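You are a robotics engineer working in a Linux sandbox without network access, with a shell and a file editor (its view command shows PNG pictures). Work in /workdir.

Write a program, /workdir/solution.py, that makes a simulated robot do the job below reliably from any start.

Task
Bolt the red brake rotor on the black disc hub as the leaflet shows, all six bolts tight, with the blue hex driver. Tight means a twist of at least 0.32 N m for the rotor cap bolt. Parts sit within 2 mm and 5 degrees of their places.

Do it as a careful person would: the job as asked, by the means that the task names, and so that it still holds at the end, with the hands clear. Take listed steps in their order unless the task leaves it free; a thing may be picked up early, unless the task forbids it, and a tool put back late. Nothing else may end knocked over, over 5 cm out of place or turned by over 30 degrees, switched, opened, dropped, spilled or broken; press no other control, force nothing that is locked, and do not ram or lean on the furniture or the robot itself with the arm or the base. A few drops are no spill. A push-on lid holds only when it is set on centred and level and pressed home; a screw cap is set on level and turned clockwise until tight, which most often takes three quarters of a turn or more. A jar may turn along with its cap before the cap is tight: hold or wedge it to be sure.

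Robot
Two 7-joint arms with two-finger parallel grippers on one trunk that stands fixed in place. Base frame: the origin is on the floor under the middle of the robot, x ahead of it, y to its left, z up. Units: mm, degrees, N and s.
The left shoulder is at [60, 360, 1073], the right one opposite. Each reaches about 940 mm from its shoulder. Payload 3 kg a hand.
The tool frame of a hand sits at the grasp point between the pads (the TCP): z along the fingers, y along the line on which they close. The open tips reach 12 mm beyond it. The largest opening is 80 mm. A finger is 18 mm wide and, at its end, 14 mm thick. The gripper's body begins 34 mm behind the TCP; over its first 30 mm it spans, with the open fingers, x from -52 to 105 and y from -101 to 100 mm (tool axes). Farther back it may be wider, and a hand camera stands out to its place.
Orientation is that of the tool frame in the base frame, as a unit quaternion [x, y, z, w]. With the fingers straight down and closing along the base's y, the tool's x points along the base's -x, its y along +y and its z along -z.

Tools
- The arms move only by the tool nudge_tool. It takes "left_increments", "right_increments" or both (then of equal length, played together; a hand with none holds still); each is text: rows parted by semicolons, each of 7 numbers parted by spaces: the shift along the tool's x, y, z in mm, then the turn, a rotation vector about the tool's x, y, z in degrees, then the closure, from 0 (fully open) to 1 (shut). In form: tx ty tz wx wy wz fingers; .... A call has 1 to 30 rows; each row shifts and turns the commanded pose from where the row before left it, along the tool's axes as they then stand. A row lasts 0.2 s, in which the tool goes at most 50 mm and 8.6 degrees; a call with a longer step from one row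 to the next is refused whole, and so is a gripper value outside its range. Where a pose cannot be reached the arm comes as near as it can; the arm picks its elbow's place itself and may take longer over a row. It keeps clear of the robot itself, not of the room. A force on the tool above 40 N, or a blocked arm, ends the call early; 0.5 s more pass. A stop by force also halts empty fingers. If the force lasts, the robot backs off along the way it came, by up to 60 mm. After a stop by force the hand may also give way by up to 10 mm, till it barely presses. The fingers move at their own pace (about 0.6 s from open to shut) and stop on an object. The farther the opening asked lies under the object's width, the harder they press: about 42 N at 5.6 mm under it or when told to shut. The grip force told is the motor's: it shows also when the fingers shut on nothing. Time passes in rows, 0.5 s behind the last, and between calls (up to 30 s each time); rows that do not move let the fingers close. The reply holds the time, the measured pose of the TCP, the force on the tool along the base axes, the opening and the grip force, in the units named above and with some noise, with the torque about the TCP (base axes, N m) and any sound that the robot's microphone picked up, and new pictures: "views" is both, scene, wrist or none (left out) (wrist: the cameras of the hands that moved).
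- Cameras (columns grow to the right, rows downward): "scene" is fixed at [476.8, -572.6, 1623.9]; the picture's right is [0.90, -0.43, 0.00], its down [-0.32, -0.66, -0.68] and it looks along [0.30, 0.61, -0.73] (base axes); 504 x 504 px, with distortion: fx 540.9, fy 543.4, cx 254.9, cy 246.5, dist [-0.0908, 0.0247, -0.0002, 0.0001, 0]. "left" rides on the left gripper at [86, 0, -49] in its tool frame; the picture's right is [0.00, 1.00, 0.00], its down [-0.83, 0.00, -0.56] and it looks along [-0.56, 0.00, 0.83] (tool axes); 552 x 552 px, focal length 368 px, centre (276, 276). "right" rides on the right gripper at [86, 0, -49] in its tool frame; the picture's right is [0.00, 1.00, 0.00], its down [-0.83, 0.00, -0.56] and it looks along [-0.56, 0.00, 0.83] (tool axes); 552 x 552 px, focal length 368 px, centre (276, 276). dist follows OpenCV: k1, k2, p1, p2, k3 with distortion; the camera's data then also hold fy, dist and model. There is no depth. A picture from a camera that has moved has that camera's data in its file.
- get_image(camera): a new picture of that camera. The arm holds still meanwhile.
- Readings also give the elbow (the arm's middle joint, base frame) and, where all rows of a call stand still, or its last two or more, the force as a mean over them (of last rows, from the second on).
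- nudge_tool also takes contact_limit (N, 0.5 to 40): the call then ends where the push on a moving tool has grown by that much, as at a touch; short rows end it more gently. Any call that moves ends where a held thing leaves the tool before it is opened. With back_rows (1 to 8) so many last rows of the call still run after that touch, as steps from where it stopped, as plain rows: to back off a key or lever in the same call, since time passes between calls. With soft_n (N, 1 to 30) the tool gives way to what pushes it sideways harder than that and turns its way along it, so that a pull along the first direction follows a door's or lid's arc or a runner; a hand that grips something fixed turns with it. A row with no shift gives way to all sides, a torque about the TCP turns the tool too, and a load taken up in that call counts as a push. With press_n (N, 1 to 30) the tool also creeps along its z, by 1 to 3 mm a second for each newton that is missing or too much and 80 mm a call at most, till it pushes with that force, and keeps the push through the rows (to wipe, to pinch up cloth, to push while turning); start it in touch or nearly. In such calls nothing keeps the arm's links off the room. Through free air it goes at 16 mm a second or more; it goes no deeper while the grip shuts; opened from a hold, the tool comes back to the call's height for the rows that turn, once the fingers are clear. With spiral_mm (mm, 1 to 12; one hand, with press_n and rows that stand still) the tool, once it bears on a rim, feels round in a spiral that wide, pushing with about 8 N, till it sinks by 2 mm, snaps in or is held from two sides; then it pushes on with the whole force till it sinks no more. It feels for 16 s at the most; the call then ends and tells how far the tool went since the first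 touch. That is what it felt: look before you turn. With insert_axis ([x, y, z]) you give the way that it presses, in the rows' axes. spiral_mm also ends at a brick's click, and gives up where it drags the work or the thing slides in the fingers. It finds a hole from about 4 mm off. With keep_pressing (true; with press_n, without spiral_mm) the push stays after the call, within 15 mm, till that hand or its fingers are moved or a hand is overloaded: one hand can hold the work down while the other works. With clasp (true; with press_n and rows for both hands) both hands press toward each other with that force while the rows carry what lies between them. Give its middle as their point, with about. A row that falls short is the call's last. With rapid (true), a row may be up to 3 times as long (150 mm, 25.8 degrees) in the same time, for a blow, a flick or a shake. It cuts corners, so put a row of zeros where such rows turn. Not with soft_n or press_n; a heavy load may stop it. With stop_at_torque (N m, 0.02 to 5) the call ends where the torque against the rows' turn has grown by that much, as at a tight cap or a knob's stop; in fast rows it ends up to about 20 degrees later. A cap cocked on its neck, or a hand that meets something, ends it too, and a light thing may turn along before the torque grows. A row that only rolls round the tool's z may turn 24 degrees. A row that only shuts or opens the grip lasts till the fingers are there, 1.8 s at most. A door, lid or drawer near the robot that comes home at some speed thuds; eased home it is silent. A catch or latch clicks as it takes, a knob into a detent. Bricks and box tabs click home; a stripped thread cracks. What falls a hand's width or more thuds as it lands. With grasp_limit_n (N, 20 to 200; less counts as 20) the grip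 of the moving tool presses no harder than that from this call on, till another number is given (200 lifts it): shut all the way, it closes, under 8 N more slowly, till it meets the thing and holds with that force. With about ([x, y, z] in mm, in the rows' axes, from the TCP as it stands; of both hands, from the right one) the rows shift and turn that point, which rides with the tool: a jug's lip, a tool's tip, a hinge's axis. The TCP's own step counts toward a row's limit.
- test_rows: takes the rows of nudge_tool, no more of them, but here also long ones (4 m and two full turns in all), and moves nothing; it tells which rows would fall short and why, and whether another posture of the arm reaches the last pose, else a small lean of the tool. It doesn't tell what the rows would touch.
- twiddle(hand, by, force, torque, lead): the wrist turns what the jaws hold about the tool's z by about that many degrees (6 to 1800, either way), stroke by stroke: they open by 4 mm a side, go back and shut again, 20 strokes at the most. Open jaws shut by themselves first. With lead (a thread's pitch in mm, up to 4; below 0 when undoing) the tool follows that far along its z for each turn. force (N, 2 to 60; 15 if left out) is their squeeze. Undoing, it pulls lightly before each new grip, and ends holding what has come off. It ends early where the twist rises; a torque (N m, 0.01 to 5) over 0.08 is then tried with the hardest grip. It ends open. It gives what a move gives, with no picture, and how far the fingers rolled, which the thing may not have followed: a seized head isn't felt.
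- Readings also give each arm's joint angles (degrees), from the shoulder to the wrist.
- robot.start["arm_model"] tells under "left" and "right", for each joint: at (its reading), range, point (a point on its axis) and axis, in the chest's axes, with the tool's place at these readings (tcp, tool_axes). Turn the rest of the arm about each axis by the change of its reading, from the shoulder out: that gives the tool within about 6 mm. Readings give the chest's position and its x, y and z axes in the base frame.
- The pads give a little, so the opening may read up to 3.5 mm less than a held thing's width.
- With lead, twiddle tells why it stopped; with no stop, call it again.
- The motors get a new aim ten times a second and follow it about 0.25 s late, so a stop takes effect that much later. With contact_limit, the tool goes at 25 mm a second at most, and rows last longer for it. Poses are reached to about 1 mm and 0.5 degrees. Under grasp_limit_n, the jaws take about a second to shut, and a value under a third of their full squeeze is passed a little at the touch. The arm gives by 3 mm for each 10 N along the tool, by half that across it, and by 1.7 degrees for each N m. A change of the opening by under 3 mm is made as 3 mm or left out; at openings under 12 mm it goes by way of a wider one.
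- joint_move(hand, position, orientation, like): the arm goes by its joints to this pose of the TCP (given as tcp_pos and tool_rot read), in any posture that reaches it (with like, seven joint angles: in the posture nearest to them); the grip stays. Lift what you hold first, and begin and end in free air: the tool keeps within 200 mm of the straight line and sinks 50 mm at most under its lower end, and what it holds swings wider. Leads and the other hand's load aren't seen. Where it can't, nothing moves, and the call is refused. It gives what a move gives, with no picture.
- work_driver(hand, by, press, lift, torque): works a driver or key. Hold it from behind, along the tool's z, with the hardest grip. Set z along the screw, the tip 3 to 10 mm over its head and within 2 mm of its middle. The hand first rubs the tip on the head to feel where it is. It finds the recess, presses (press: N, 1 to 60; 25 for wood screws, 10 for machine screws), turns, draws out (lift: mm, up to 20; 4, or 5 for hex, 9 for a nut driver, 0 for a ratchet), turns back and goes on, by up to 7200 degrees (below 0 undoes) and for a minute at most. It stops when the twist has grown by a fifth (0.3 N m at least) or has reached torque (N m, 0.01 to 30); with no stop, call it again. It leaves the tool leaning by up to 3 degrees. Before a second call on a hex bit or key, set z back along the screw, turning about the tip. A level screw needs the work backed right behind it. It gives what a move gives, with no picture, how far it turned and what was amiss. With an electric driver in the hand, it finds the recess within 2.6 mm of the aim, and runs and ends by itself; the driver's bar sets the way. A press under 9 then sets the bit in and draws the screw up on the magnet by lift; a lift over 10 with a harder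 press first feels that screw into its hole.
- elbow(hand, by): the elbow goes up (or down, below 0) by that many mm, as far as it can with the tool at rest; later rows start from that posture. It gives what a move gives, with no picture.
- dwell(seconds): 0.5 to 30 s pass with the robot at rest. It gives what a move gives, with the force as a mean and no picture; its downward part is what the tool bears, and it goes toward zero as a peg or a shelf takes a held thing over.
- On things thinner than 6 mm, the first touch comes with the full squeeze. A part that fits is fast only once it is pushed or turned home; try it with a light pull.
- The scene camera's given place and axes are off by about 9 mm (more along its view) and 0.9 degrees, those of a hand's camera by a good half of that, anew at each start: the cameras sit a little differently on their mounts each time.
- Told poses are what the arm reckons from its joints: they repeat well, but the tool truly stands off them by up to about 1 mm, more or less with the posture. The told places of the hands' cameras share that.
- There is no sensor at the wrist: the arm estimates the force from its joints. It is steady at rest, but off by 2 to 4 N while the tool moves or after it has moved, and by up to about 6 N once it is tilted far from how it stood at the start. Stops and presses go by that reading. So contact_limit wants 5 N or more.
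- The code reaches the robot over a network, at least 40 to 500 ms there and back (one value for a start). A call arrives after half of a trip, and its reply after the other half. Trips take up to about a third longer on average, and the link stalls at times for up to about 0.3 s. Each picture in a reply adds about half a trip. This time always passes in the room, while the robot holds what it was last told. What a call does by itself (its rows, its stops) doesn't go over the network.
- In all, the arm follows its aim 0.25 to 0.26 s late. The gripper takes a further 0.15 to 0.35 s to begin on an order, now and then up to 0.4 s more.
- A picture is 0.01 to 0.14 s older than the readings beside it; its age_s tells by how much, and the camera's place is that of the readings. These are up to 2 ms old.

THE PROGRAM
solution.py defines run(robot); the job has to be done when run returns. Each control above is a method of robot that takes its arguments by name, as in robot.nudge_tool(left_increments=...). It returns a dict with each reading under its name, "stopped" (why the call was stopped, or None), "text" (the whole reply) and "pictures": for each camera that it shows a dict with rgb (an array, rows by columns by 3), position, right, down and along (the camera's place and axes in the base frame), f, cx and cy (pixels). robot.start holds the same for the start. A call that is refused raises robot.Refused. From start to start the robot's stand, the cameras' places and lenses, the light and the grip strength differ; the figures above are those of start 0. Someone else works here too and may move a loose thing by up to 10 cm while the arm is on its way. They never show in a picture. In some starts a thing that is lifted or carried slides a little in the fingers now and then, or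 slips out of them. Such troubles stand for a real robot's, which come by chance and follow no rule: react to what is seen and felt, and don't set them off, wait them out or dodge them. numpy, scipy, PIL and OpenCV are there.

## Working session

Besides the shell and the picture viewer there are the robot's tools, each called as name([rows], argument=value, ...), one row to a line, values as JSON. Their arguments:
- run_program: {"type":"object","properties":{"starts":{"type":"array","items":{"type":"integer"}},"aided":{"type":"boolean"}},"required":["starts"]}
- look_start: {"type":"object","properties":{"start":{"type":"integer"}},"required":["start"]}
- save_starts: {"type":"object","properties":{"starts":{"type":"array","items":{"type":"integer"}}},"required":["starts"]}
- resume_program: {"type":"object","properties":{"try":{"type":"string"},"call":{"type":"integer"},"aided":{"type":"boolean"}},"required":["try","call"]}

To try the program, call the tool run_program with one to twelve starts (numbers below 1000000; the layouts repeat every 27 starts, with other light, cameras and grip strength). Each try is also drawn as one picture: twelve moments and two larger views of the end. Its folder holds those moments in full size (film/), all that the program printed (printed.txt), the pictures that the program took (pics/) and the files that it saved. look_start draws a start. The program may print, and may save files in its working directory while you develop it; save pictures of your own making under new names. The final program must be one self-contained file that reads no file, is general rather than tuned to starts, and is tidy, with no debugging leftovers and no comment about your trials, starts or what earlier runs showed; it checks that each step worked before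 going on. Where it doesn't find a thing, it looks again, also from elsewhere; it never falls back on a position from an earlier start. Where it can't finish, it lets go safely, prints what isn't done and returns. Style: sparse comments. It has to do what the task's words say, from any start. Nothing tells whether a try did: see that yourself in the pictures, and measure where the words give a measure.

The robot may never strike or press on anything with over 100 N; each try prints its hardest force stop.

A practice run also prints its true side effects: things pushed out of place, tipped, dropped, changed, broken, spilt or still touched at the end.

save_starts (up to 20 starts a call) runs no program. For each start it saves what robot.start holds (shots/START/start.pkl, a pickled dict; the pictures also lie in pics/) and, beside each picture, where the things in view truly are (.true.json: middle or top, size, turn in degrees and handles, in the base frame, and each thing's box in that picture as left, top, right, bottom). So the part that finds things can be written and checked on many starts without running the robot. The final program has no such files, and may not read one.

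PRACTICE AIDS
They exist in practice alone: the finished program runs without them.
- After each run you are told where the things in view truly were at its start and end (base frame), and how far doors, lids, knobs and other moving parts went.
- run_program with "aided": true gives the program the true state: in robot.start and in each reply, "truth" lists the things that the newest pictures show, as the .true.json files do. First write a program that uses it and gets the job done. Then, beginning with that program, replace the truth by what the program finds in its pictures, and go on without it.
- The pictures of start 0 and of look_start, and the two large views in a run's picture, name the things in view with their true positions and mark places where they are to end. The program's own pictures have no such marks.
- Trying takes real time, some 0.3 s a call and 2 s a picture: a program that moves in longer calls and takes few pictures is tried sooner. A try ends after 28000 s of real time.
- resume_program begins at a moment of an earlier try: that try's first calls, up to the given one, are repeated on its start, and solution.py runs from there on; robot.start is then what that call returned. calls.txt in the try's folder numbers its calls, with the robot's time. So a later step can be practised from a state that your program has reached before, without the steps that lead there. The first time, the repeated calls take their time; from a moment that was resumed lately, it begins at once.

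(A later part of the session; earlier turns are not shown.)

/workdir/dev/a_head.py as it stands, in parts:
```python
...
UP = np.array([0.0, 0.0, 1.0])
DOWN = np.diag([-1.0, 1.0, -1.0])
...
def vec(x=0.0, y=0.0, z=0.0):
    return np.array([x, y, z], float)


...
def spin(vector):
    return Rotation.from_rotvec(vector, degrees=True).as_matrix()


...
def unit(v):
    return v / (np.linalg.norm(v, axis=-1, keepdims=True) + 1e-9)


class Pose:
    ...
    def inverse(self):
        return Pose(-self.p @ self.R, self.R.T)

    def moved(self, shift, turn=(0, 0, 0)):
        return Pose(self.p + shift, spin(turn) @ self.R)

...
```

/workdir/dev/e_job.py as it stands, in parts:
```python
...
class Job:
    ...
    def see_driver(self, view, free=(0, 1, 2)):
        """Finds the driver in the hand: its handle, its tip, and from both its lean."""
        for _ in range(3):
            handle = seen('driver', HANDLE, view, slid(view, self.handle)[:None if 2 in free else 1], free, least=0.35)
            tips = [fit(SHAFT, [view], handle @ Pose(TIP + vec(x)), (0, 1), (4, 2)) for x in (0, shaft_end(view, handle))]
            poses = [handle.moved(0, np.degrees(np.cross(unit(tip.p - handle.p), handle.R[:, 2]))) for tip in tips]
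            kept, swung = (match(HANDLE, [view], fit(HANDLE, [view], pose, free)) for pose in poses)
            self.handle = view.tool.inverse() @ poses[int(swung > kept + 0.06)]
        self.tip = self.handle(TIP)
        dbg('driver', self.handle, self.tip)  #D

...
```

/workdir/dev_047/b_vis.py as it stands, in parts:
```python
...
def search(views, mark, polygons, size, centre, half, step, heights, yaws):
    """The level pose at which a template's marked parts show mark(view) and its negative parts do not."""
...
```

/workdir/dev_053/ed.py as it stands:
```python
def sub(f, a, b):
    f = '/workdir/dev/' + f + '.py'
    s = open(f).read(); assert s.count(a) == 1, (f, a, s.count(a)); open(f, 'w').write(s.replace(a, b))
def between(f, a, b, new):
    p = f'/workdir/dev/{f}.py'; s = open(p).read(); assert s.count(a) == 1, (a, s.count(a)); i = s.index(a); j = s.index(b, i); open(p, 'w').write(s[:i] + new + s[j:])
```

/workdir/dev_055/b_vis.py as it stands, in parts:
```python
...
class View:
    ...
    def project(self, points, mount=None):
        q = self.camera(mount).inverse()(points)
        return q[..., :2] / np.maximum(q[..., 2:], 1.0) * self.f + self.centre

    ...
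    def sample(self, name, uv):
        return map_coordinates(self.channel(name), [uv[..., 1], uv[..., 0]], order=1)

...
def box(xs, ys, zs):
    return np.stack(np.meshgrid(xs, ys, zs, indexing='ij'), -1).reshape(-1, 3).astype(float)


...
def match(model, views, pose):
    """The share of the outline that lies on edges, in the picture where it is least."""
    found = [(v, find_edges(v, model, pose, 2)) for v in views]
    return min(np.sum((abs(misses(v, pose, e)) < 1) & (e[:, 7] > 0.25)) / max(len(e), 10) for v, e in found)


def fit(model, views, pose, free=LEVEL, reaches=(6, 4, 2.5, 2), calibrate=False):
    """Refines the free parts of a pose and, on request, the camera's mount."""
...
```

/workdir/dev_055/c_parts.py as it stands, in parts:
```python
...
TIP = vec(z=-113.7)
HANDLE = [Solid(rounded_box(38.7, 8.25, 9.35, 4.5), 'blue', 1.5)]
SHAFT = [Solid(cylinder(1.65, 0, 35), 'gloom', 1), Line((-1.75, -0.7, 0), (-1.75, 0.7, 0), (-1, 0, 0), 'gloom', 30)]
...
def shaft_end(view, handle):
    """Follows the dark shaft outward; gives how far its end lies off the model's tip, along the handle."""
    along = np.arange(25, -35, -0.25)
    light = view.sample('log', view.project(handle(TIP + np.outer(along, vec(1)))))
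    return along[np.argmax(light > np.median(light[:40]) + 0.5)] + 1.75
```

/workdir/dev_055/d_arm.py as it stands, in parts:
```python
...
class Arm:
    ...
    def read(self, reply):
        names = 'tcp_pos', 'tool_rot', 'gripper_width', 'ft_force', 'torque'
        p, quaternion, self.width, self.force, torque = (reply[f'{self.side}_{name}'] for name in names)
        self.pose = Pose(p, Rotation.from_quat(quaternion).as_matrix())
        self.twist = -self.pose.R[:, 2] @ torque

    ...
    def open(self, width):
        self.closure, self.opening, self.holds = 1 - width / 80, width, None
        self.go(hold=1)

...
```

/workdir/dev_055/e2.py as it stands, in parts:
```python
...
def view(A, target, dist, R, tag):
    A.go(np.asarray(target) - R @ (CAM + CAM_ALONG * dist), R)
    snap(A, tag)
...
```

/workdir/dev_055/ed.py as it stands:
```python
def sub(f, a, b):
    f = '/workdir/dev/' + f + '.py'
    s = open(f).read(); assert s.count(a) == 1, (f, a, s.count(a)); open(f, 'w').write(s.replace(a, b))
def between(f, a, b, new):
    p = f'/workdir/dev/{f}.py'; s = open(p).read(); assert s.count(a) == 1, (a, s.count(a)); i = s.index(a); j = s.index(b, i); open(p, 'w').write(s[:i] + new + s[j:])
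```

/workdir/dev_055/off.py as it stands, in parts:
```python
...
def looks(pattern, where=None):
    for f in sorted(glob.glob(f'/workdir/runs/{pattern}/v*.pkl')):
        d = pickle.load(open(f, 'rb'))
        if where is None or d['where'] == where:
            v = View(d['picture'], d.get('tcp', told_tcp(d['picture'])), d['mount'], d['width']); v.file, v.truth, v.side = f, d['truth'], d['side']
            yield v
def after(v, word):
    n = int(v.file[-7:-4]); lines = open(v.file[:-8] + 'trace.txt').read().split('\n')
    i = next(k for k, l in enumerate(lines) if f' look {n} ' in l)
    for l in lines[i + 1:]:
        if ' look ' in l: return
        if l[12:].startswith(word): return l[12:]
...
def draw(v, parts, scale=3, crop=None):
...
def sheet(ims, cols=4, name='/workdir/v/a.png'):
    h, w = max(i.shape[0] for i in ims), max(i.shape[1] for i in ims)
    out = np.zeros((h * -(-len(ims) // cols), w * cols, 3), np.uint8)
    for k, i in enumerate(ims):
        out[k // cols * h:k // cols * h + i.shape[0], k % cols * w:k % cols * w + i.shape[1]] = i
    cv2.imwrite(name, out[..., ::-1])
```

```bash
cd /workdir; cat dev/b_vis.py
```

```text
# ---------------------------------------------------------------- pictures

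CHANNELS = {'light': (.33, .34, .33), 'dark': (-.33, -.34, -.33), 'red': (1, -.7, -.3), 'blue': (-.7, -.3, 1),
            'wood': (1, -.3, -.7), 'cool': (0, .5, .5), 'crimson': (1, -1.5, .5)}
CAMERA = Pose([86, 0, -48.9], Rotation.from_matrix([[0, -.8271, -.5621], [1, 0, 0], [0, -.5621, .8271]]).as_matrix())


class View:
    """A hand camera's picture. mount, the camera's offset from its nominal place, is shared by its pictures."""

    def __init__(self, picture, tcp, mount, opening):
        axes = np.array([picture['right'], picture['down'], picture['along']]).T
        self.tool = Pose(tcp, Rotation.from_matrix(axes).as_matrix() @ CAMERA.R.T)
        self.nominal = self.tool @ CAMERA
        self.rgb = picture['rgb'].astype(np.float32)
        self.f, self.centre = picture['f'], np.array([picture['cx'], picture['cy']]) - 0.5
        self.mount, self.opening = mount, opening
        self.cache = {'all': np.ones(self.rgb.shape[:2], np.float32)}
        self.hide_fingers()

    def hide_fingers(self):
        self.cache['free'] = self.cache['all'].copy()
        for side in (1, -1):
            for ys, zs in (((-.5, 15), (-5, 12)), ((8, 30), (-34, -4))):
                self.hide(self.tool(box((-9.5, 9.5), side * (self.opening / 2 + np.array(ys)), zs)))

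    def hide(self, solid):
        cv2.fillConvexPoly(self.cache['free'], cv2.convexHull(self.project(solid).astype(np.int32)), 0)

    def camera(self, mount=None):
        mount = self.mount if mount is None else mount
        return self.nominal @ Pose(mount[:3], spin(mount[3:]))

    def project(self, points, mount=None):
        q = self.camera(mount).inverse()(points)
        return q[..., :2] / np.maximum(q[..., 2:], 1.0) * self.f + self.centre

    def channel(self, name):
        if name not in self.cache:
            if name in CHANNELS:
                image = cv2.GaussianBlur(self.rgb @ np.float32(CHANNELS[name]), (0, 0), 0.7)
            elif name == 'black':
                light = self.channel('light')
                image = np.clip(2.6 - 3 * light / np.median(light), 0, 1)
            elif name == 'log':
                image = np.log(self.channel('light') + 8)
            elif name == 'streak':
                image = cv2.morphologyEx(self.channel('log'), cv2.MORPH_BLACKHAT, np.ones((13, 13)))
            elif name == 'colour':
                image = np.log(cv2.GaussianBlur(self.rgb, (0, 0), 0.7) + 15)
            elif name == 'glint':
                steel = self.channel('colour').min(2)
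                bars = (np.uint8(stencil([(oblong(12.5, 0.5), 1)], 12, 1, yaw) > 0.5) for yaw in range(0, 180, 15))
                broad = np.max([cv2.morphologyEx(steel, cv2.MORPH_OPEN, bar) for bar in bars], 0)
                image = cv2.GaussianBlur(np.clip(steel - broad - 0.1, 0, 0.5), (0, 0), 3) * self.channel('free')
            elif name == 'gloom':
                image = -60 * self.channel('log')
            else:
                image = self.channel(name[:-4]) / (self.channel('light') + 15)
            self.cache[name] = image
        return self.cache[name]

    def sample(self, name, uv):
        return map_coordinates(self.channel(name), [uv[..., 1], uv[..., 0]], order=1)

    def plan(self, name, centre, half, step):
        """The level plane through centre as seen from above (rows along y), and where the picture covers it."""
        axis = np.arange(-half, half + step / 2, step)
        grid = np.dstack([*np.meshgrid(axis, axis), np.zeros((len(axis),) * 2)]) + centre
        uv = self.project(grid).astype(np.float32)
        image, free = (cv2.remap(self.channel(n), uv[..., 0], uv[..., 1], cv2.INTER_LINEAR) for n in (name, 'free'))
        return image, free > 0.99


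class Edge:
    """A closed flat outline, counterclockwise round where the channel is high, on a wall that deep."""

    def __init__(self, points, channel, wall=0.0, step=4.0):
        ring = np.vstack([points, points[:1]])
        s = np.r_[0, np.cumsum(np.linalg.norm(np.diff(ring, axis=0), axis=1))]
        at = np.linspace(0, s[-1], max(6, int(s[-1] / step)), endpoint=False) + 0.3

        def on_ring(d):
            return np.stack([np.interp(d, s, ring[:, i], period=s[-1]) for i in range(3)], -1)

        self.points, self.tangents = on_ring(at), unit(on_ring(at + step / 4) - on_ring(at - step / 4))
        self.channel, self.wall = channel, wall

    def samples(self, camera):
        outward = np.cross(self.tangents, UP)
        sight = self.points - camera.p
        shows_wall = np.sum(outward * sight, 1) < 0
        normals = unit(np.cross(sight, self.tangents))
        return self.points - np.outer(shows_wall, UP) * self.wall, normals


class Solid:
    """A convex body on which the channel is high; it is seen by its silhouette."""

    def __init__(self, points, channel, step=4.0):
        self.points, self.channel, self.step = np.reshape(points, (-1, 3)), channel, step

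    def samples(self, camera):
        q = camera.inverse()(self.points)
        hull = cv2.convexHull(np.float32(q[:, :2] / np.maximum(q[:, 2:], 1.0)), returnPoints=False).ravel()
        ring = self.points[np.r_[hull, hull[0]]]
        s = np.r_[0, np.cumsum(np.linalg.norm(np.diff(ring, axis=0), axis=1))]
        at = np.arange(self.step / 2, s[-1], self.step)
        points = np.stack([np.interp(at, s, ring[:, i]) for i in range(3)], -1)
        tangents = np.diff(ring, axis=0)[np.searchsorted(s, at) - 1]
        return points, unit(np.cross(tangents, points - camera.p))


class Line:
    """A straight edge; the channel falls toward outward."""

    def __init__(self, start, end, outward, channel, n=10):
        self.points, self.outward, self.channel = np.linspace(start, end, n), outward, channel

    def samples(self, camera):
        normals = unit(np.cross(self.points - camera.p, self.points[-1] - self.points[0]))
        return self.points, normals * np.sign(normals @ self.outward)[:, None]


def circle(radius, centre=(0, 0, 0), n=24):
    return polar(radius, np.arange(n) * 360 / n) + centre


def cylinder(radius, low, high, centre=(0, 0, 0)):
    return np.vstack([circle(radius, vec(z=z) + centre) for z in (low, high)])


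def oblong(x, y):
    return np.array([[-x, -y, 0], [x, -y, 0], [x, y, 0], [-x, y, 0]], float)


def box(xs, ys, zs):
    return np.stack(np.meshgrid(xs, ys, zs, indexing='ij'), -1).reshape(-1, 3).astype(float)


def find_edges(view, model, pose, reach, within='free'):
    """Model points in view, their normals in the picture, and the best edge within reach pixels of each."""
    camera = pose.inverse() @ view.camera()
    offsets = np.arange(-reach - 1.5, reach + 1.6, 0.5)
    found = []
    for channel in sorted({piece.channel for piece in model}):
        points, normals = map(np.vstack, zip(*(piece.samples(camera) for piece in model if piece.channel == channel)))
        uv = view.project(pose(points))
        normals = unit((normals @ camera.R)[:, :2])
        line = uv[:, None] + offsets[:, None] * normals[:, None]
        seen = view.sample(within, line[:, [0, -1]]).min(1) > 0.99
        points, normals, uv, line = points[seen], normals[seen], uv[seen], line[seen]
        profile = view.sample(channel, line)
        fall, inner = profile[:, :-4] - profile[:, 4:], offsets[2:-2]
        peaks = (fall[:, 1:-1] >= fall[:, :-2]) & (fall[:, 1:-1] > fall[:, 2:])
        best = np.argmax(peaks * fall[:, 1:-1] * np.exp(-0.5 * (inner[1:-1] / reach) ** 2), 1) + 1
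        row = np.arange(len(best))
        a, b, c = fall[row, best - 1], fall[row, best], fall[row, best + 1]
        offset = inner[best] + 0.25 * (a - c) / np.minimum(a - 2 * b + c, -1e-6)
        weight = peaks[row, best - 1] * np.clip((b - 2) / (4 + 0.1 * view.sample('light', uv)), 0, 1)
        found.append(np.c_[points, normals, uv + np.clip(offset, -reach, reach)[:, None] * normals, weight])
    return np.vstack(found)


LEVEL, FLAT, FREE = (0, 1, 2, 5), (0, 1, 5), (0, 1, 2, 3, 4, 5)


def pad_outline(opening):
    edges = [((8.7, 9.55, -3), (8.7, 9.5, 9.5), (0, 1, 0)), ((-7.5, 8, -4.75), (7.5, 8, -4.75), (0, 1, 0)),
             ((8.7, 7.5, 11.06), (8.7, 1.5, 11.06), (0, 0, 1)), ((-8.7, 1.5, -4.3), (-8.7, 6.5, -4.3), (-1, 0, 0))]
    return [Line(*((np.add(p, vec(y=opening / 2)) * side) for p in (a, b)), np.multiply(out, side), 'dark')
            for side in ([1, 1, 1], [1, -1, 1]) for a, b, out in edges]


def softened(miss, scale):
    return np.sign(miss) * scale * np.sqrt(np.log1p((miss / scale) ** 2))


def misses(view, pose, edges, mount=None):
    return np.sum((view.project(pose(edges[:, :3]), mount) - edges[:, 5:7]) * edges[:, 3:5], 1)


def match(model, views, pose):
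    """The share of the outline that lies on edges, in the picture where it is least."""
    found = [(v, find_edges(v, model, pose, 2)) for v in views]
    return min(np.sum((abs(misses(v, pose, e)) < 1) & (e[:, 7] > 0.25)) / max(len(e), 10) for v, e in found)


def fit(model, views, pose, free=LEVEL, reaches=(6, 4, 2.5, 2), calibrate=False):
    """Refines the free parts of a pose and, on request, the camera's mount."""
    mount, n = views[0].mount, len(free)

    def changed(x):
        step = np.zeros(6)
        step[list(free)] = x[:n]
        return pose.moved(step[:3], step[3:])

    def cost(x):
        at, trial = changed(x), mount + x[n:] if calibrate else None
        miss = np.concatenate([misses(v, fixed or at, e, trial) for v, fixed, e in found])
        prior = trial / np.repeat([5, .5 if model else .01], 3) if calibrate else []
        return np.r_[softened(miss, reach / 4) * np.sqrt(weights), prior, x[:n] * 0.02]

    for reach in reaches:
        found = [(v, None, find_edges(v, model, pose, reach)) for v in views if model]
        if calibrate:
            found += [(v, v.tool, find_edges(v, pad_outline(v.opening), v.tool, reach, 'all')) for v in views]
        weights = np.concatenate([e[:, 7] for _, _, e in found])
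        if weights.sum() < 4:
            break
        x = least_squares(cost, np.zeros(n + 6 * calibrate), x_scale='jac', max_nfev=15).x
        pose = changed(x)
        if calibrate:
            mount += x[n:]
    return pose


def seat_camera(views):
    """Finds the camera's place on its mount from the finger pads, which stay put while the background changes."""
    view = views[0]
    points, normals = map(np.vstack, zip(*(line.samples(CAMERA) for line in pad_outline(view.opening))))
    across = 3 * unit((normals @ CAMERA.R)[:, :2])

    def contrast(shifts):
        q = CAMERA.inverse()(points) - shifts[:, None]
        uv = np.float32(q[..., :2] / q[..., 2:] * view.f + view.centre)
        step = np.mean([v.sample('log', uv + across) - v.sample('log', uv - across) for v in views], 0)
        step = np.clip(step, -.2, 1) * (abs(uv - view.centre).max(2) < view.centre[0] - 4)
        step = step.reshape(len(shifts), 8, -1).mean(2)
        return step[:, [0, 1, 4, 5]].min(1) + 2 * step.mean(1)

    layers = np.stack([box(range(-18, 19), range(-18, 19), [z]) for z in range(-22, 23)])
    view.mount[:] = *layers.reshape(-1, 3)[np.argmax([contrast(layer) for layer in layers])], 0, 0, 0
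    fit([], views, view.tool, (), calibrate=True)
    for v in views:
        v.hide_fingers()


def stencil(polygons, half, step, yaw):
    """A plan-view template from (outline, value) pairs."""
    fine, size = step / 4, int(half / step) * 2 + 1
    image = np.zeros((size * 4,) * 2, np.float32)
    for outline, value in polygons:
        pixels = (outline @ rot('z', yaw).T)[:, :2] / fine + size * 2 - 0.5
        cv2.fillPoly(image, [np.round(pixels).astype(np.int32)], value)
    return cv2.resize(image, (size, size), interpolation=cv2.INTER_AREA)


def correlate(image, template):
    return cv2.filter2D(np.float32(image), -1, np.float32(template), borderType=cv2.BORDER_CONSTANT)


def peak(score, centre, step):
    row, column = np.unravel_index(np.argmax(score), score.shape)
    return score[row, column], centre + vec(column - score.shape[1] // 2, row - score.shape[0] // 2) * step


def densest(views, mark, size, centre, half):
    """The point of a box round which all the pictures show most of a mark: a channel and its least value."""
    grid = centre + box(*(np.arange(-h, h + 1, 8) for h in half))
    score = 1.0
    for view in views:
        blur = size * view.f / np.linalg.norm(view.camera().p - centre)
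        view.cache['density'] = cv2.GaussianBlur(np.float32(view.channel(mark[0]) > mark[1]), (0, 0), blur)
        score = score * (view.sample('density', view.project(grid)) + 0.01)
    return Pose(grid[np.argmax(score)]) if score.max() > 0.05 ** len(views) else None


def evolve(cost, bounds, rounds, seed=0):
    return differential_evolution(cost, bounds, maxiter=rounds, popsize=rounds, tol=0, recombination=0.9, seed=seed,
                                  polish=False, updating='deferred', vectorized=True)


def hunt(views, sketch, centre, half, tilt, yaw):
    """The pose, however tilted, that lays a sketch's points on their marks, or beside them where it says so."""
    maps = []
    for view in views:
        for points, (channel, least), on in sketch:
            marked = view.channel(channel) > least
            image = np.sqrt(cv2.distanceTransform(np.uint8(~marked), cv2.DIST_L2, 3)) if on else 3 * marked
            maps.append((view, points, np.float32(np.where(view.channel('free'), image, 1))))

    def turns(x):
        return spin(x[:, 3:] * [1, 1, 0]) @ spin(x[:, 3:] * [0, 0, 1])

    def cost(x):
        R, total = turns(x.T).transpose(0, 2, 1), 0
        for view, points, image in maps:
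            uv = np.float32(view.project(points @ R + x.T[:, None, :3] + centre))
            total += cv2.remap(image, uv[..., 0], uv[..., 1], cv2.INTER_LINEAR, borderValue=3).mean(1)
        return total

    bounds = [(-b, b) for b in (half, half, half, tilt, tilt, yaw)]
    x = min((evolve(cost, bounds, 70, seed) for seed in range(2)), key=lambda result: result.fun).x
    return Pose(centre + x[:3], turns(x[None])[0])
```

```bash
cd /workdir; cat dev/c_parts.py
```

```text
# ---------------------------------------------------------------- the parts

HOLE_RADIUS = 22.0
HOLES = -3.0 + 60 * np.arange(6)

# Rotor: the origin is the middle of its top face. A window is given by radius and the angles of its two sides.
WINDOW = np.array([[29.5, -15, 14], [31, -19.2, 19.6], [34, -18.7, 23.7], [36, -17.8, 25.9], [39, -16.1, 29.5],
                   [42, -14.5, 32.5], [45, -12.7, 35.7], [48, -11.1, 38.4], [51, -9.2, 41.3], [54, -7.5, 43.9],
                   [57, -5.6, 46.6], [60, -3.9, 48.8], [62, -2.5, 48.6], [63, 0, 46]])
WINDOWS = [np.vstack([polar(WINDOW[:, 0], WINDOW[:, 2]), polar(63, np.arange(42, 0, -4)),
                      polar(WINDOW[::-1, 0], WINDOW[::-1, 1]), polar(29.5, np.arange(-10, 14, 5))]) @ rot('z', a)
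           for a in range(0, 360, 60)]
ROTOR = ([Edge(w, 'red', wall=2) for w in WINDOWS]
         + [Edge(circle(65.2, n=90), 'red'), Edge(circle(79.7, n=90), 'light', wall=0.8)]
         + [Edge(circle(2.4, polar(69 if k % 2 else 74.5, 10 * k, -0.3)), 'dark', step=2.5) for k in range(36)])
SPOKES, PANES = (np.vstack([polar(rows[:, 0], rows[:, 1:].mean(1) + a) for a in range(first, 360, 60)])
                 for rows, first in ((WINDOW[1:-2:2], 30), (WINDOW[3:-3:2], 0)))
RED = 'crimsonness', 0.65
ROTOR_SKETCH = [(np.vstack([SPOKES, circle(25, n=12), circle(64, n=18)]), RED, True),
                (np.vstack([PANES, circle(8, n=6), circle(72, n=18)]), RED, False)]
PEG_HEIGHT = 30.0

# Hub: the origin is on its axis, level with the tops of the six bosses.
HUB_HEIGHT, UNDER_FLANGE = 121.0, -21.6
CAP = [Solid(cylinder(9.45, 4.8, 9.8), 'light', 2)]
FLANGES = [Solid(cylinder(29, z, z + 3.3), 'dark') for z in (UNDER_FLANGE, -71.5)]
HUB_BODY = CAP + FLANGES
HUB_HOLES = [Edge(circle(2.3, polar(HOLE_RADIUS, a)), 'dark', step=1.5) for a in HOLES]


def find_hub(view, centre, half, z):
    step, score = 2.0, 0
    for height, outer, inner, weight in ((-19, 27, 0, 1), (-70, 27, 0, 1), (9, 7, 0, -.7), (0, 21, 14, .7),
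                                         (-19, 42, 34, -1), (-70, 42, 34, -1)):
        image = np.multiply(*view.plan('black', vec(centre[0], centre[1], z + height), half + 44, step))
        ring = stencil([(circle(outer), 1), (circle(inner), 0)], outer + 2, step, 0)
        score = score + weight * correlate(image, ring / ring.sum())
    score, p = peak(score, vec(centre[0], centre[1], z), step)
    return Pose(p) if score > 1.0 else None


def fit_hub(views, guess):
    body = fit(HUB_BODY, views, guess, (0, 1, 2), (9, 6, 4, 2.5))

    def hole_contrast(yaw):
        holes = body.p + polar(HOLE_RADIUS, HOLES + yaw)[:, None]
        return sum(np.median(v.sample('log', v.project(holes + circle(3.5, n=12))), 1).sum()
                   - v.sample('log', v.project(holes + circle(1, n=6))).mean(1).sum() for v in views)

    yaw = max(np.arange(-30, 30), key=hole_contrast)
    return fit(HUB_BODY + HUB_HOLES, views, upright(body.p, yaw), reaches=(3, 2, 2))


# Rack: the origin is the middle of its top face; it runs along its y.
RACK_HEIGHT = 18.0
SLOTS = [vec(y=y) for y in range(70, -71, -28)]
RACK = [Solid(box((-7.1, 7.1), (-81.8, 81.8), (-RACK_HEIGHT, 0)), 'wood', 3)]


def head_at(top):
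    return Edge(circle(4.0, top - UP * 0.7), 'cool', step=1.2)


# Bolt: the origin is the middle of the head's top.
HEAD_HEIGHT, BOLT_LENGTH = 5.0, 13.0
HEAD = [head_at(vec())]
RECESS = [Edge(circle(2.2, vec(z=-0.3)), 'dark', step=0.8)]
SHANK = [Solid(cylinder(2.35, 1.25 - BOLT_LENGTH, -6), 'cool', 0.5)]
# A loose bolt's rims and sides as points and tangents, about its middle, with y toward the camera.
RIMS = (3.95, 6.3, 15), (2.2, 6.5, 30), (3.95, 1.5, 15), (2.1, -6.4, 30)
BOLT_OUTLINE = np.array([(polar(r, a, z), polar(1, a + 90)) for r, z, step in RIMS for a in np.arange(7.5, 360, step)]
                        + [(vec(side * (4 if z > 1.5 else 2.35), 0, z), UP) for side in (1, -1) for z in np.arange(-5.3, 6)])


def fit_loose_bolt(views, middle):
    """Gives a score and the bolt's pose. Steel mirrors its surroundings, so any change across the outline counts."""
    points, tangents = BOLT_OUTLINE[:, 0], BOLT_OUTLINE[:, 1]

    def cost(x):
        centres, axes, score = middle + x[:3].T, polar(np.sin(x[3]), x[4], np.cos(x[3])), 0
        for view in views:
            eye = unit(view.camera().p - middle)
            side = unit(np.cross(eye, axes))
            R = np.stack([side, np.cross(axes, side), axes], 1)
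            uv, onward = (view.project(q @ R + centres[:, None]) for q in (points, points + tangents))
            across, eye = unit(onward - uv)[..., ::-1] * [1, -1], (R @ eye)[:, None]
            a, b = (cv2.remap(view.channel('colour'), np.float32(uv + k * across), None, cv2.INTER_LINEAR) for k in (1, -1))
            rays = (points + step * eye for step in (0.5, 2, 4, 7))
            hidden = np.any([(abs(q[..., 2]) < 6.5) & (level(q) < np.where(q[..., 2] > 1.5, 3.9, 2.05)) for q in rays], 0)
            change = np.minimum(2 * np.linalg.norm(a - b, axis=2), 1) - 0.45
            score += np.sum(change * ~hidden * np.linalg.norm(np.cross(tangents, eye), axis=2), 1) / len(views)
        return -score

    rests = (0, 1), (70, 80), (70, 80), (40, 90), (90, 140), (179, 180)
    found = min((evolve(cost, [(-5, 5)] * 3 + [np.radians(tilts), (0, 360)], 32, seed) for seed, tilts in enumerate(rests)),
                key=lambda result: result.fun)
    R = rot('z', found.x[4]) @ rot('y', np.degrees(found.x[3]))
    return -found.fun, Pose(middle + found.x[:3], R) @ Pose(UP * BOLT_LENGTH / 2)


def find_rack(view, centre, half, board):
    middle, step, found = vec(centre[0], centre[1], board + RACK_HEIGHT / 2), 2.0, []
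    image, covered = view.plan('woodness', middle, half + 108, step)
    wood = np.clip(5 * image - 0.5, 0, 1) * covered
    for yaw in range(-45, 46, 3):
        t = stencil([(oblong(32, 102), -1), (oblong(8, 82), 1)], 108, step, yaw)
        found.append((*peak(correlate(wood, t / np.where(t > 0, t[t > 0].sum(), -t[t < 0].sum())), middle, step), yaw))
    score, p, yaw = max(found, key=lambda f: f[0])
    return upright(p + UP * RACK_HEIGHT / 2, yaw) if score > 0.55 else None


# Driver: the origin is the middle of the handle, which runs along its x. Block: the origin is the mouth of its hole.
def rounded_box(x, y, z, r):
    ball = np.vstack([circle(r * np.cos(a), vec(z=r * np.sin(a)), 16) for a in np.radians(np.arange(-90, 91, 22.5))])
    return box((r - x, x - r), (r - y, y - r), (r - z, z - r))[:, None] + ball


TIP = vec(z=-113.7)
HANDLE = [Solid(rounded_box(38.7, 8.25, 9.35, 4.5), 'blue', 1.5)]
SHAFT = [Solid(cylinder(1.65, 0, 35), 'gloom', 1), Line((-1.75, -0.7, 0), (-1.75, 0.7, 0), (-1, 0, 0), 'gloom', 30)]
DRIVER = HANDLE + [Solid(cylinder(5, -26.5, -12), 'blue', 2), Solid(cylinder(2.1, TIP[2], -34), 'gloom', 2)]
BLUE = 'blueness', 0.45
DRIVER_SKETCH = [(box((-36, -18, 0, 18, 36), (-6, 6), (-7, 7)), BLUE, True), (box([0], [0], range(-24, -9, 3)), BLUE, True),
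                 (box([0], [0], range(-110, -36, 4)), ('streak', 0.4), True)]
BLOCK_HEIGHT = 39.5
BLOCK = [Solid(box((-15.9, 15.9), (-15.9, 15.9), (-BLOCK_HEIGHT, 0)), 'wood', 3)]


def shaft_end(view, handle):
    """Follows the dark shaft outward; gives how far its end lies off the model's tip, along the handle."""
    along = np.arange(25, -35, -0.25)
    light = view.sample('log', view.project(handle(TIP + np.outer(along, vec(1)))))
    return along[np.argmax(light > np.median(light[:40]) + 0.5)] + 1.75
```

```bash
cd /workdir; cat > dev/t78.py <<'EOF'
exec(open('/workdir/dev/off.py').read())
run, ns = sys.argv[1], list(map(int, sys.argv[2:]))
ims = []
for v in looks(run):
    n = int(v.file[-7:-4])
    if n not in ns: continue
    t = after(v, 'driver <')
    m = re.search(r'<(\S+) (\S+) (\S+) y(\S+) t(\S+)> \[\s*(\S+)\s+(\S+)\s+(\S+?)\s*\]', t)
    x = list(map(float, m.groups())); h, tip = vec(*x[:3]), vec(*x[5:])
    a = unit(h - tip); R0 = DOWN
    handle = Pose(h, spin(np.degrees(np.cross(R0[:, 2], a))) @ R0)
    pose = v.tool @ handle
    print(n, handle, handle(TIP), shaft_end(v, pose))
    ims.append(draw(v, [], 6, (pose(TIP + UP * 15), 40)))
    ims.append(draw(v, [(SHAFT, pose @ Pose(TIP))], 6, (pose(TIP + UP * 15), 40)))
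sheet(ims[::2] + ims[1::2], len(ns))
EOF
python3 dev/t78.py 056_start205 46 47 48 49
```

```text
46 <0.83 -0.18 -0.82 y-180.00 t0.40> [  0.11   0.13 112.88] 0.0
47 <0.95 -0.20 -1.24 y-180.00 t1.58> [ -2.17   0.11 112.42] -6.0
48 <0.42 -0.16 -1.06 y-179.99 t2.64> [ -4.79   0.34 112.52] -4.75
49 <0.30 0.03 -0.85 y-180.00 t2.19> [ -4.04   0.3  112.77] -4.25
```

View /workdir/v/a.png

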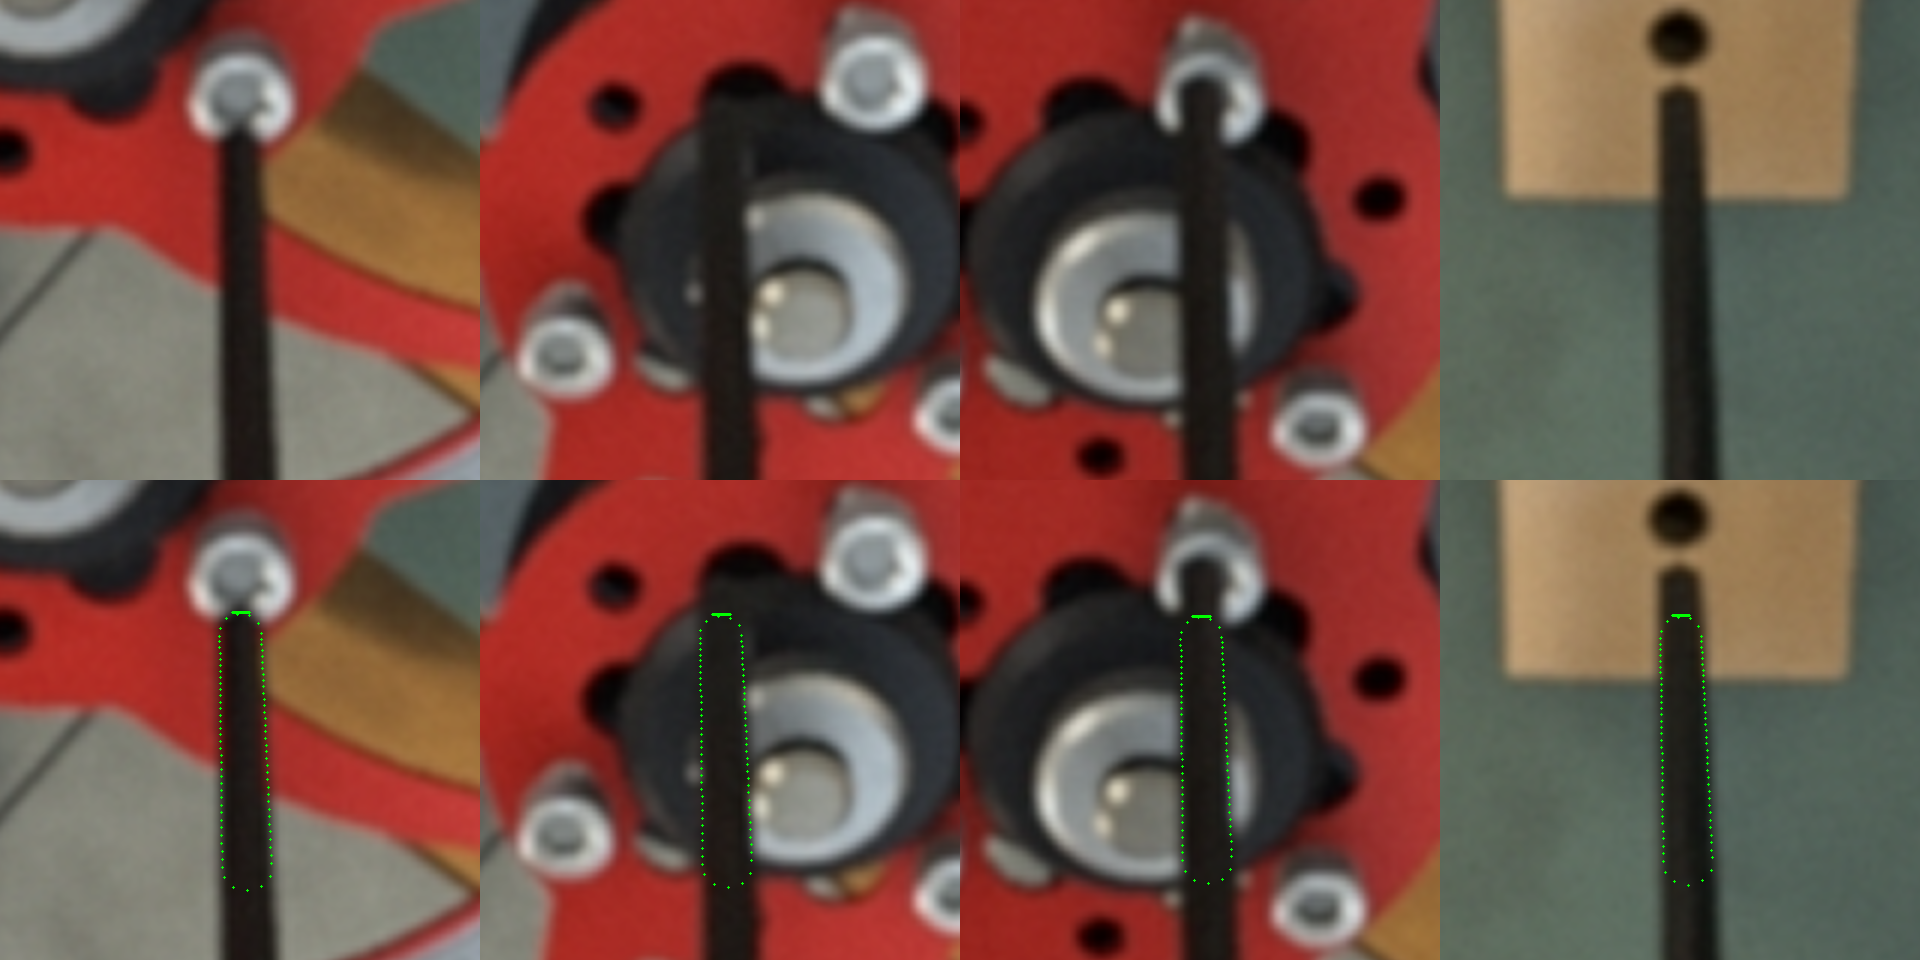

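```bash
cd /workdir; cat > dev/t79.py <<'EOF'
exec(open('/workdir/dev/off.py').read())
def parse(t):
    m = re.search(r'<(\S+) (\S+) (\S+) y(\S+) t(\S+)> \[\s*(\S+)\s+(\S+)\s+(\S+?)\s*\]', t)
    x = list(map(float, m.groups())); h, tip = vec(*x[:3]), vec(*x[5:])
    return Pose(h, spin(np.degrees(np.cross(DOWN[:, 2], unit(h - tip)))) @ DOWN)
def stands_out(view, handle):
    light = view.sample('log', view.project(handle(TIP + np.array([[0.5, 0, 0], [-3.3, 0, 0], [0, 3, 0], [0, -3, 0]]))))
    return light[1:] - light[0]
out = []
for run in sys.argv[1:]:
  for d in sorted(glob.glob(f'runs/{run}_start*')):
    for v in looks(d[5:]):
        if v.side != 'right': continue
        t = after(v, 'driver <')
        if not t: continue
        handle = v.tool @ parse(t)
        x = shaft_end(v, handle)
        tip = fit(SHAFT, [v], handle @ Pose(TIP + vec(x)), (0, 1), (4, 2))
        other = handle.moved(0, np.degrees(np.cross(unit(tip.p - handle.p), handle.R[:, 2])))
        dx = (handle.inverse()(tip.p) - TIP)[0]
        row = (v.file, dx, stands_out(v, handle), stands_out(v, other))
        if abs(dx) > 1.2:
            print(v.file[14:], 'dx %.1f' % dx, row[2], row[3], flush=True)
            row += (draw(v, [(SHAFT[1:], handle @ Pose(TIP)), (SHAFT[1:], other @ Pose(TIP))], 4, (handle(TIP + UP * 5), 25)),)
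        out.append(row)
pickle.dump(out, open('/tmp/tips.pkl', 'wb'))
print(len(out), np.percentile([r[2].min() for r in out], [1, 5, 10, 25, 50]))
EOF
timeout 570 python3 dev/t79.py 056 053 2>&1 | tail -90
```

```text
Traceback (most recent call last):
  File "/workdir/dev/t79.py", line 16, in <module>
    handle = v.tool @ parse(t)
                      ~~~~~^^^
  File "/workdir/dev/t79.py", line 4, in parse
    x = list(map(float, m.groups())); h, tip = vec(*x[:3]), vec(*x[5:])
                        ^^^^^^^^
AttributeError: 'NoneType' object has no attribute 'groups'
```

```bash
cd /workdir; sed -i "s/        if not t: continue/        if not t or '[' not in t: continue/" dev/t79.py; timeout 570 python3 dev/t79.py 056 053 2>&1 | tail -90
```

```text
056_start200/v045.pkl dx -4.2 [-0.2  -0.11  0.05] [ 1.45 -0.39  1.44]
056_start200/v048.pkl dx 2.9 [0.99 0.77 1.07] [0.25 0.69 0.79]
056_start201/v060.pkl dx -2.0 [ 0.18  0.39 -0.  ] [ 0.71  0.37 -0.89]
056_start201/v062.pkl dx -3.5 [ 0.24  0.08 -0.83] [ 0.29  0.1  -0.85]
056_start201/v081.pkl dx -2.5 [ 0.08  0.37 -0.17] [ 0.38 -0.02 -0.98]
056_start202/v058.pkl dx -4.7 [-0.15  0.03  0.13] [ 1.71 -0.05  1.69]
056_start202/v143.pkl dx -2.2 [0.43 0.33 0.06] [ 0.53  0.24 -0.68]
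056_start205/v047.pkl dx -5.3 [ 0.06 -0.01  0.7 ] [ 0.95 -0.38  0.96]
056_start205/v048.pkl dx -5.0 [ 0.07 -0.05 -0.  ] [1.36 1.49 1.34]
056_start205/v049.pkl dx -4.0 [0.07 1.26 1.26] [0.99 1.17 1.21]
056_start205/v050.pkl dx -3.3 [0.07 1.24 1.24] [0.7  1.19 1.21]
056_start205/v051.pkl dx -3.1 [0.03 1.24 1.23] [1.06 1.18 1.19]
056_start205/v052.pkl dx -3.3 [-0.02  1.21  1.19] [1.2  1.22 1.24]
056_start205/v053.pkl dx -3.2 [0.05 1.24 1.24] [1.17 1.19 1.2 ]
056_start205/v054.pkl dx -3.6 [0.02 1.25 1.23] [1.08 1.22 1.24]
056_start205/v055.pkl dx -5.2 [0.07 1.27 1.25] [1.16 1.17 1.19]
056_start205/v056.pkl dx -9.7 [0.01 1.25 1.26] [1.53 1.46 1.51]
056_start205/v057.pkl dx -11.3 [0.04 1.27 1.24] [1.46 1.56 1.18]
056_start205/v058.pkl dx -8.8 [0.01 1.24 1.24] [1.16 1.16 1.02]
056_start205/v059.pkl dx -9.4 [0.03 1.27 1.27] [1.11 1.13 1.19]
056_start205/v060.pkl dx -8.3 [-0.03  1.25  1.24] [1.15 1.24 0.97]
056_start206/v047.pkl dx -6.4 [ 0.04 -0.15  0.35] [ 1.52 -0.02  1.56]
056_start206/v065.pkl dx -2.7 [ 0.48  0.82 -0.17] [ 0.26  0.07 -1.07]
056_start207/v061.pkl dx 25.0 [1.15 1.19 1.03] [0.06 0.65 1.31]
056_start207/v063.pkl dx 27.5 [ 0.03 -0.1   0.2 ] [0.06 0.46 1.18]
056_start207/v064.pkl dx 27.2 [1.65 1.83 1.57] [-0.    0.56  1.79]
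056_start207/v065.pkl dx 28.7 [ 0.03 -0.06  0.32] [-0.56 -0.72  0.46]
056_start207/v066.pkl dx 27.2 [1.47 1.77 1.77] [0.03 0.5  1.89]
056_start207/v067.pkl dx 29.3 [ 0.96 -1.    0.97] [ 0.74 -0.98 -0.07]
056_start207/v068.pkl dx 27.4 [ 0.93 -0.51 -0.35] [0.02 0.65 0.93]
056_start207/v069.pkl dx 29.1 [ 1.01 -0.5   1.  ] [ 0.99 -0.69  0.33]
056_start207/v070.pkl dx 27.7 [ 1.02 -0.4  -0.19] [-0.02  0.63  0.81]
056_start207/v071.pkl dx 27.7 [1.1  1.13 1.1 ] [0.04 0.62 1.3 ]
056_start207/v086.pkl dx 29.4 [0.84 1.13 1.02] [0.03 0.67 1.31]
056_start207/v088.pkl dx 29.6 [ 0.53  1.02 -0.06] [-0.01  0.5   1.21]
056_start207/v090.pkl dx -22.2 [1.05 1.06 1.01] [-0.06 -0.1   1.14]
056_start208/v042.pkl dx -3.5 [0.23 0.1  0.91] [ 0.83 -0.48  0.89]
056_start208/v061.pkl dx -4.0 [0.11 0.53 0.07] [ 0.43  0.12 -0.65]
056_start209/v044.pkl dx -6.5 [ 0.05 -0.24  0.41] [ 1.57 -0.17  1.56]
056_start211/v041.pkl dx -2.9 [0.76 0.81 0.85] [ 0.16  0.13 -0.04]
211 [-0.91 -0.4  -0.17  0.51  1.  ]
```

```bash
cd /workdir; python3 - <<'EOF'
exec(open('/workdir/dev/ed.py').read())
between('c_parts', "def shaft_end(view, handle):", "    return along[np.argmax", '''def shaft_end(view, handle):
    """Follows the dark shaft outward; gives how far its end lies off the model's tip, along the handle."""
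    along = np.arange(25, -35, -0.25)
    light = view.sample('log', view.project(handle(TIP + box(along, (-1.2, 0, 1.2), [0])))).reshape(-1, 3).min(1)
''')
s = open('dev/c_parts.py').read()
s += '''

def tip_shows(view, handle):
    """Whether the picture is dark at the tip, and light beyond it and to both sides."""
    light = view.sample('log', view.project(handle(TIP + [vec(0.5), vec(-3.3), vec(0, 3), vec(0, -3)])))
    return light[1:].min() > light[0] + 0.5
'''
open('dev/c_parts.py', 'w').write(s)
sub('e_job', "kept, swung = (match(HANDLE, [view], fit(HANDLE, [view], pose, free)) for pose in poses)",
 "kept, swung = (match(HANDLE, [view], fit(HANDLE, [view], p, free)) + 0.2 * tip_shows(view, p) for p in poses)")
EOF
grep -n "driver <\|TROUBLE" runs/056_start201/trace.txt | grep -v seen | sed -n 1,60p | cut -c1-150;  grep -n "glint\|retrieve\|TROUBLE" runs/056_start204/trace.txt | head -20 | cut -c1-200; ls runs/056_start204/*.pkl | grep state
```

```text
40:  33   69.4 driver <700.11 -170.26 922.01 y-90.02 t0.00>
208: 150  295.9 driver <0.03 0.12 0.27 y180.00 t0.44> [ -0.78  -0.23 113.97]
218: 154  305.5 driver <0.01 0.00 0.27 y180.00 t0.36> [ -0.69  -0.12 113.97]
229: 159  315.6 driver <-0.30 0.04 0.67 y180.00 t0.30> [ -0.89  -0.09 114.36]
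283: 198  433.2 driver <0.99 0.03 -1.35 y-180.00 t0.81> [  2.59   0.01 112.34]
294: 203  443.8 driver <0.06 0.02 -0.33 y-180.00 t0.34> [ -0.61  -0.07 113.37]
347: 242  560.8 driver <0.05 0.04 -1.63 y-180.00 t0.07> [  0.11  -0.09 112.07]
358: 247  571.4 driver <-0.39 0.07 -1.15 y-180.00 t0.17> [ -0.14  -0.14 112.54]
412: 288  686.6 driver <0.66 0.07 -3.00 y-180.00 t0.35> [  1.27  -0.23 110.7 ]
530: 365  831.1 driver <0.01 0.11 -0.21 y180.00 t0.19> [ -0.2   -0.21 113.49]
540: 369  840.7 driver <0.04 0.04 -0.14 y180.00 t0.16> [ -0.21  -0.16 113.56]
551: 374  851.1 driver <-0.33 -0.01 0.16 y180.00 t0.08> [ -0.46  -0.08 113.86]
603: 412  961.0 driver <0.38 0.01 -1.14 y-180.00 t0.28> [  0.92  -0.12 112.56]
614: 417  971.4 driver <0.27 0.04 -1.10 y-180.00 t0.24> [  0.74  -0.06 112.6 ]
628: 425  989.2 driver <0.92 0.11 -1.32 y-180.00 t1.35> [ -1.6    1.04 112.35]
639: 430  998.3 driver <0.44 0.07 -1.33 y-179.99 t2.57> [ -4.63   0.66 112.25]
640: 430  998.3 ##### TROUBLE the driver has slid in the fingers
647: 434 1006.1 driver <0.54 0.10 -1.79 y-179.99 t3.20> [ -5.81   0.39 111.73]
698: 476 1094.6 driver <700.71 -169.33 921.50 y90.26 t0.00>
712: 484 1109.8 driver <0.58 0.00 -0.87 y-180.00 t0.05> [  0.5    0.07 112.83]
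722: 488 1119.5 driver <0.66 -0.09 -0.93 y180.00 t0.12> [  0.76   0.12 112.77]
733: 493 1129.5 driver <0.18 0.01 -0.47 y180.00 t0.05> [  0.21   0.11 113.23]
785: 531 1239.0 driver <0.10 -0.05 -2.57 y180.00 t0.06> [  0.06   0.06 111.13]
796: 536 1250.0 driver <-0.68 -0.03 -1.61 y180.00 t0.09> [ -0.52   0.05 112.09]
842: 569 1356.6 driver <-0.45 0.00 -3.31 y180.00 t0.11> [ -0.28   0.11 110.39]
87:  70  145.6 ##### TROUBLE the rotor is not in the fingers
147: 120  233.5 ##### TROUBLE the rotor is not where it should be
665: 482 1030.6 ##### TROUBLE the bolt is not in the fingers
725: 534 1134.0 glint [ 737.77 -111.91  814.79] 0.25918582 score 10.25 [ 736.27 -110.79  812.34] [ 0.75 -0.59  0.31]
726: 534 1134.0 retrieve 1 False None
727: 534 1134.0 ##### TROUBLE there is no room for the hand where the part has fallen
787: 586 1269.2 glint [ 738.04 -111.82  814.79] 0.24599107 score 10.98 [ 736.37 -110.69  812.05] [ 0.78 -0.54  0.31]
788: 586 1269.2 retrieve 2 False None
789: 586 1269.2 ##### TROUBLE there is no room for the hand where the part has fallen
849: 638 1402.8 glint [ 737.86 -111.68  814.79] 0.2549399 score 9.73 [ 736.43 -110.54  812.23] [ 0.77 -0.57  0.29]
850: 638 1402.8 retrieve 2 False None
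851: 638 1402.8 ##### TROUBLE there is no room for the hand where the part has fallen
911: 690 1536.9 glint [ 737.83 -111.38  814.79] 0.24745584 score 10.27 [ 736.06 -110.13  812.36] [ 0.86 -0.51 -0.  ]
912: 690 1536.9 retrieve 1 False None
913: 690 1536.9 ##### TROUBLE there is no room for the hand where the part has fallen
973: 742 1670.3 glint [ 738.22 -111.87  814.79] 0.24914984 score 10.48 [ 736.45 -110.57  812.63] [ 0.81 -0.54  0.24]
974: 742 1670.3 retrieve 2 False None
975: 742 1670.3 ##### TROUBLE there is no room for the hand where the part has fallen
1035: 794 1803.8 glint [ 738.18 -111.82  814.79] 0.24274233 score 9.79 [ 736.46 -110.59  812.32] [ 0.81 -0.54  0.25]
1036: 794 1803.8 retrieve 2 False None
runs/056_start204/state_0039_survey.pkl
runs/056_start204/state_0056_move_hub.pkl
runs/056_start204/state_0070_trouble.pkl
runs/056_start204/state_0111_survey.pkl
runs/056_start204/state_0120_trouble.pkl
runs/056_start204/state_0161_survey.pkl
runs/056_start204/state_0199_mount_rotor.pkl
runs/056_start204/state_0209_take_bolt.pkl
runs/056_start204/state_0220_start_bolt.pkl
runs/056_start204/state_0230_take_bolt.pkl
runs/056_start204/state_0241_start_bolt.pkl
runs/056_start204/state_0251_take_bolt.pkl
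runs/056_start204/state_0263_start_bolt.pkl
runs/056_start204/state_0271_take_driver.pkl
runs/056_start204/state_0314_tighten.pkl
runs/056_start204/state_0365_tighten.pkl
runs/056_start204/state_0410_tighten.pkl
runs/056_start204/state_0421_return_driver.pkl
runs/056_start204/state_0431_take_bolt.pkl
runs/056_start204/state_0441_start_bolt.pkl
runs/056_start204/state_0451_take_bolt.pkl
runs/056_start204/state_0471_start_bolt.pkl
runs/056_start204/state_0481_take_bolt.pkl
runs/056_start204/state_0482_trouble.pkl
runs/056_start204/state_0518_survey.pkl
runs/056_start204/state_0534_trouble.pkl
runs/056_start204/state_0570_survey.pkl
runs/056_start204/state_0586_trouble.pkl
runs/056_start204/state_0622_survey.pkl
runs/056_start204/state_0638_trouble.pkl
runs/056_start204/state_0674_survey.pkl
runs/056_start204/state_0690_trouble.pkl
runs/056_start204/state_0726_survey.pkl
runs/056_start204/state_0742_trouble.pkl
runs/056_start204/state_0778_survey.pkl
runs/056_start204/state_0794_trouble.pkl
runs/056_start204/state_0830_survey.pkl
runs/056_start204/state_0846_trouble.pkl
runs/056_start204/state_0882_survey.pkl
runs/056_start204/state_0898_trouble.pkl
runs/056_start204/state_0934_survey.pkl
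runs/056_start204/state_0950_trouble.pkl
```

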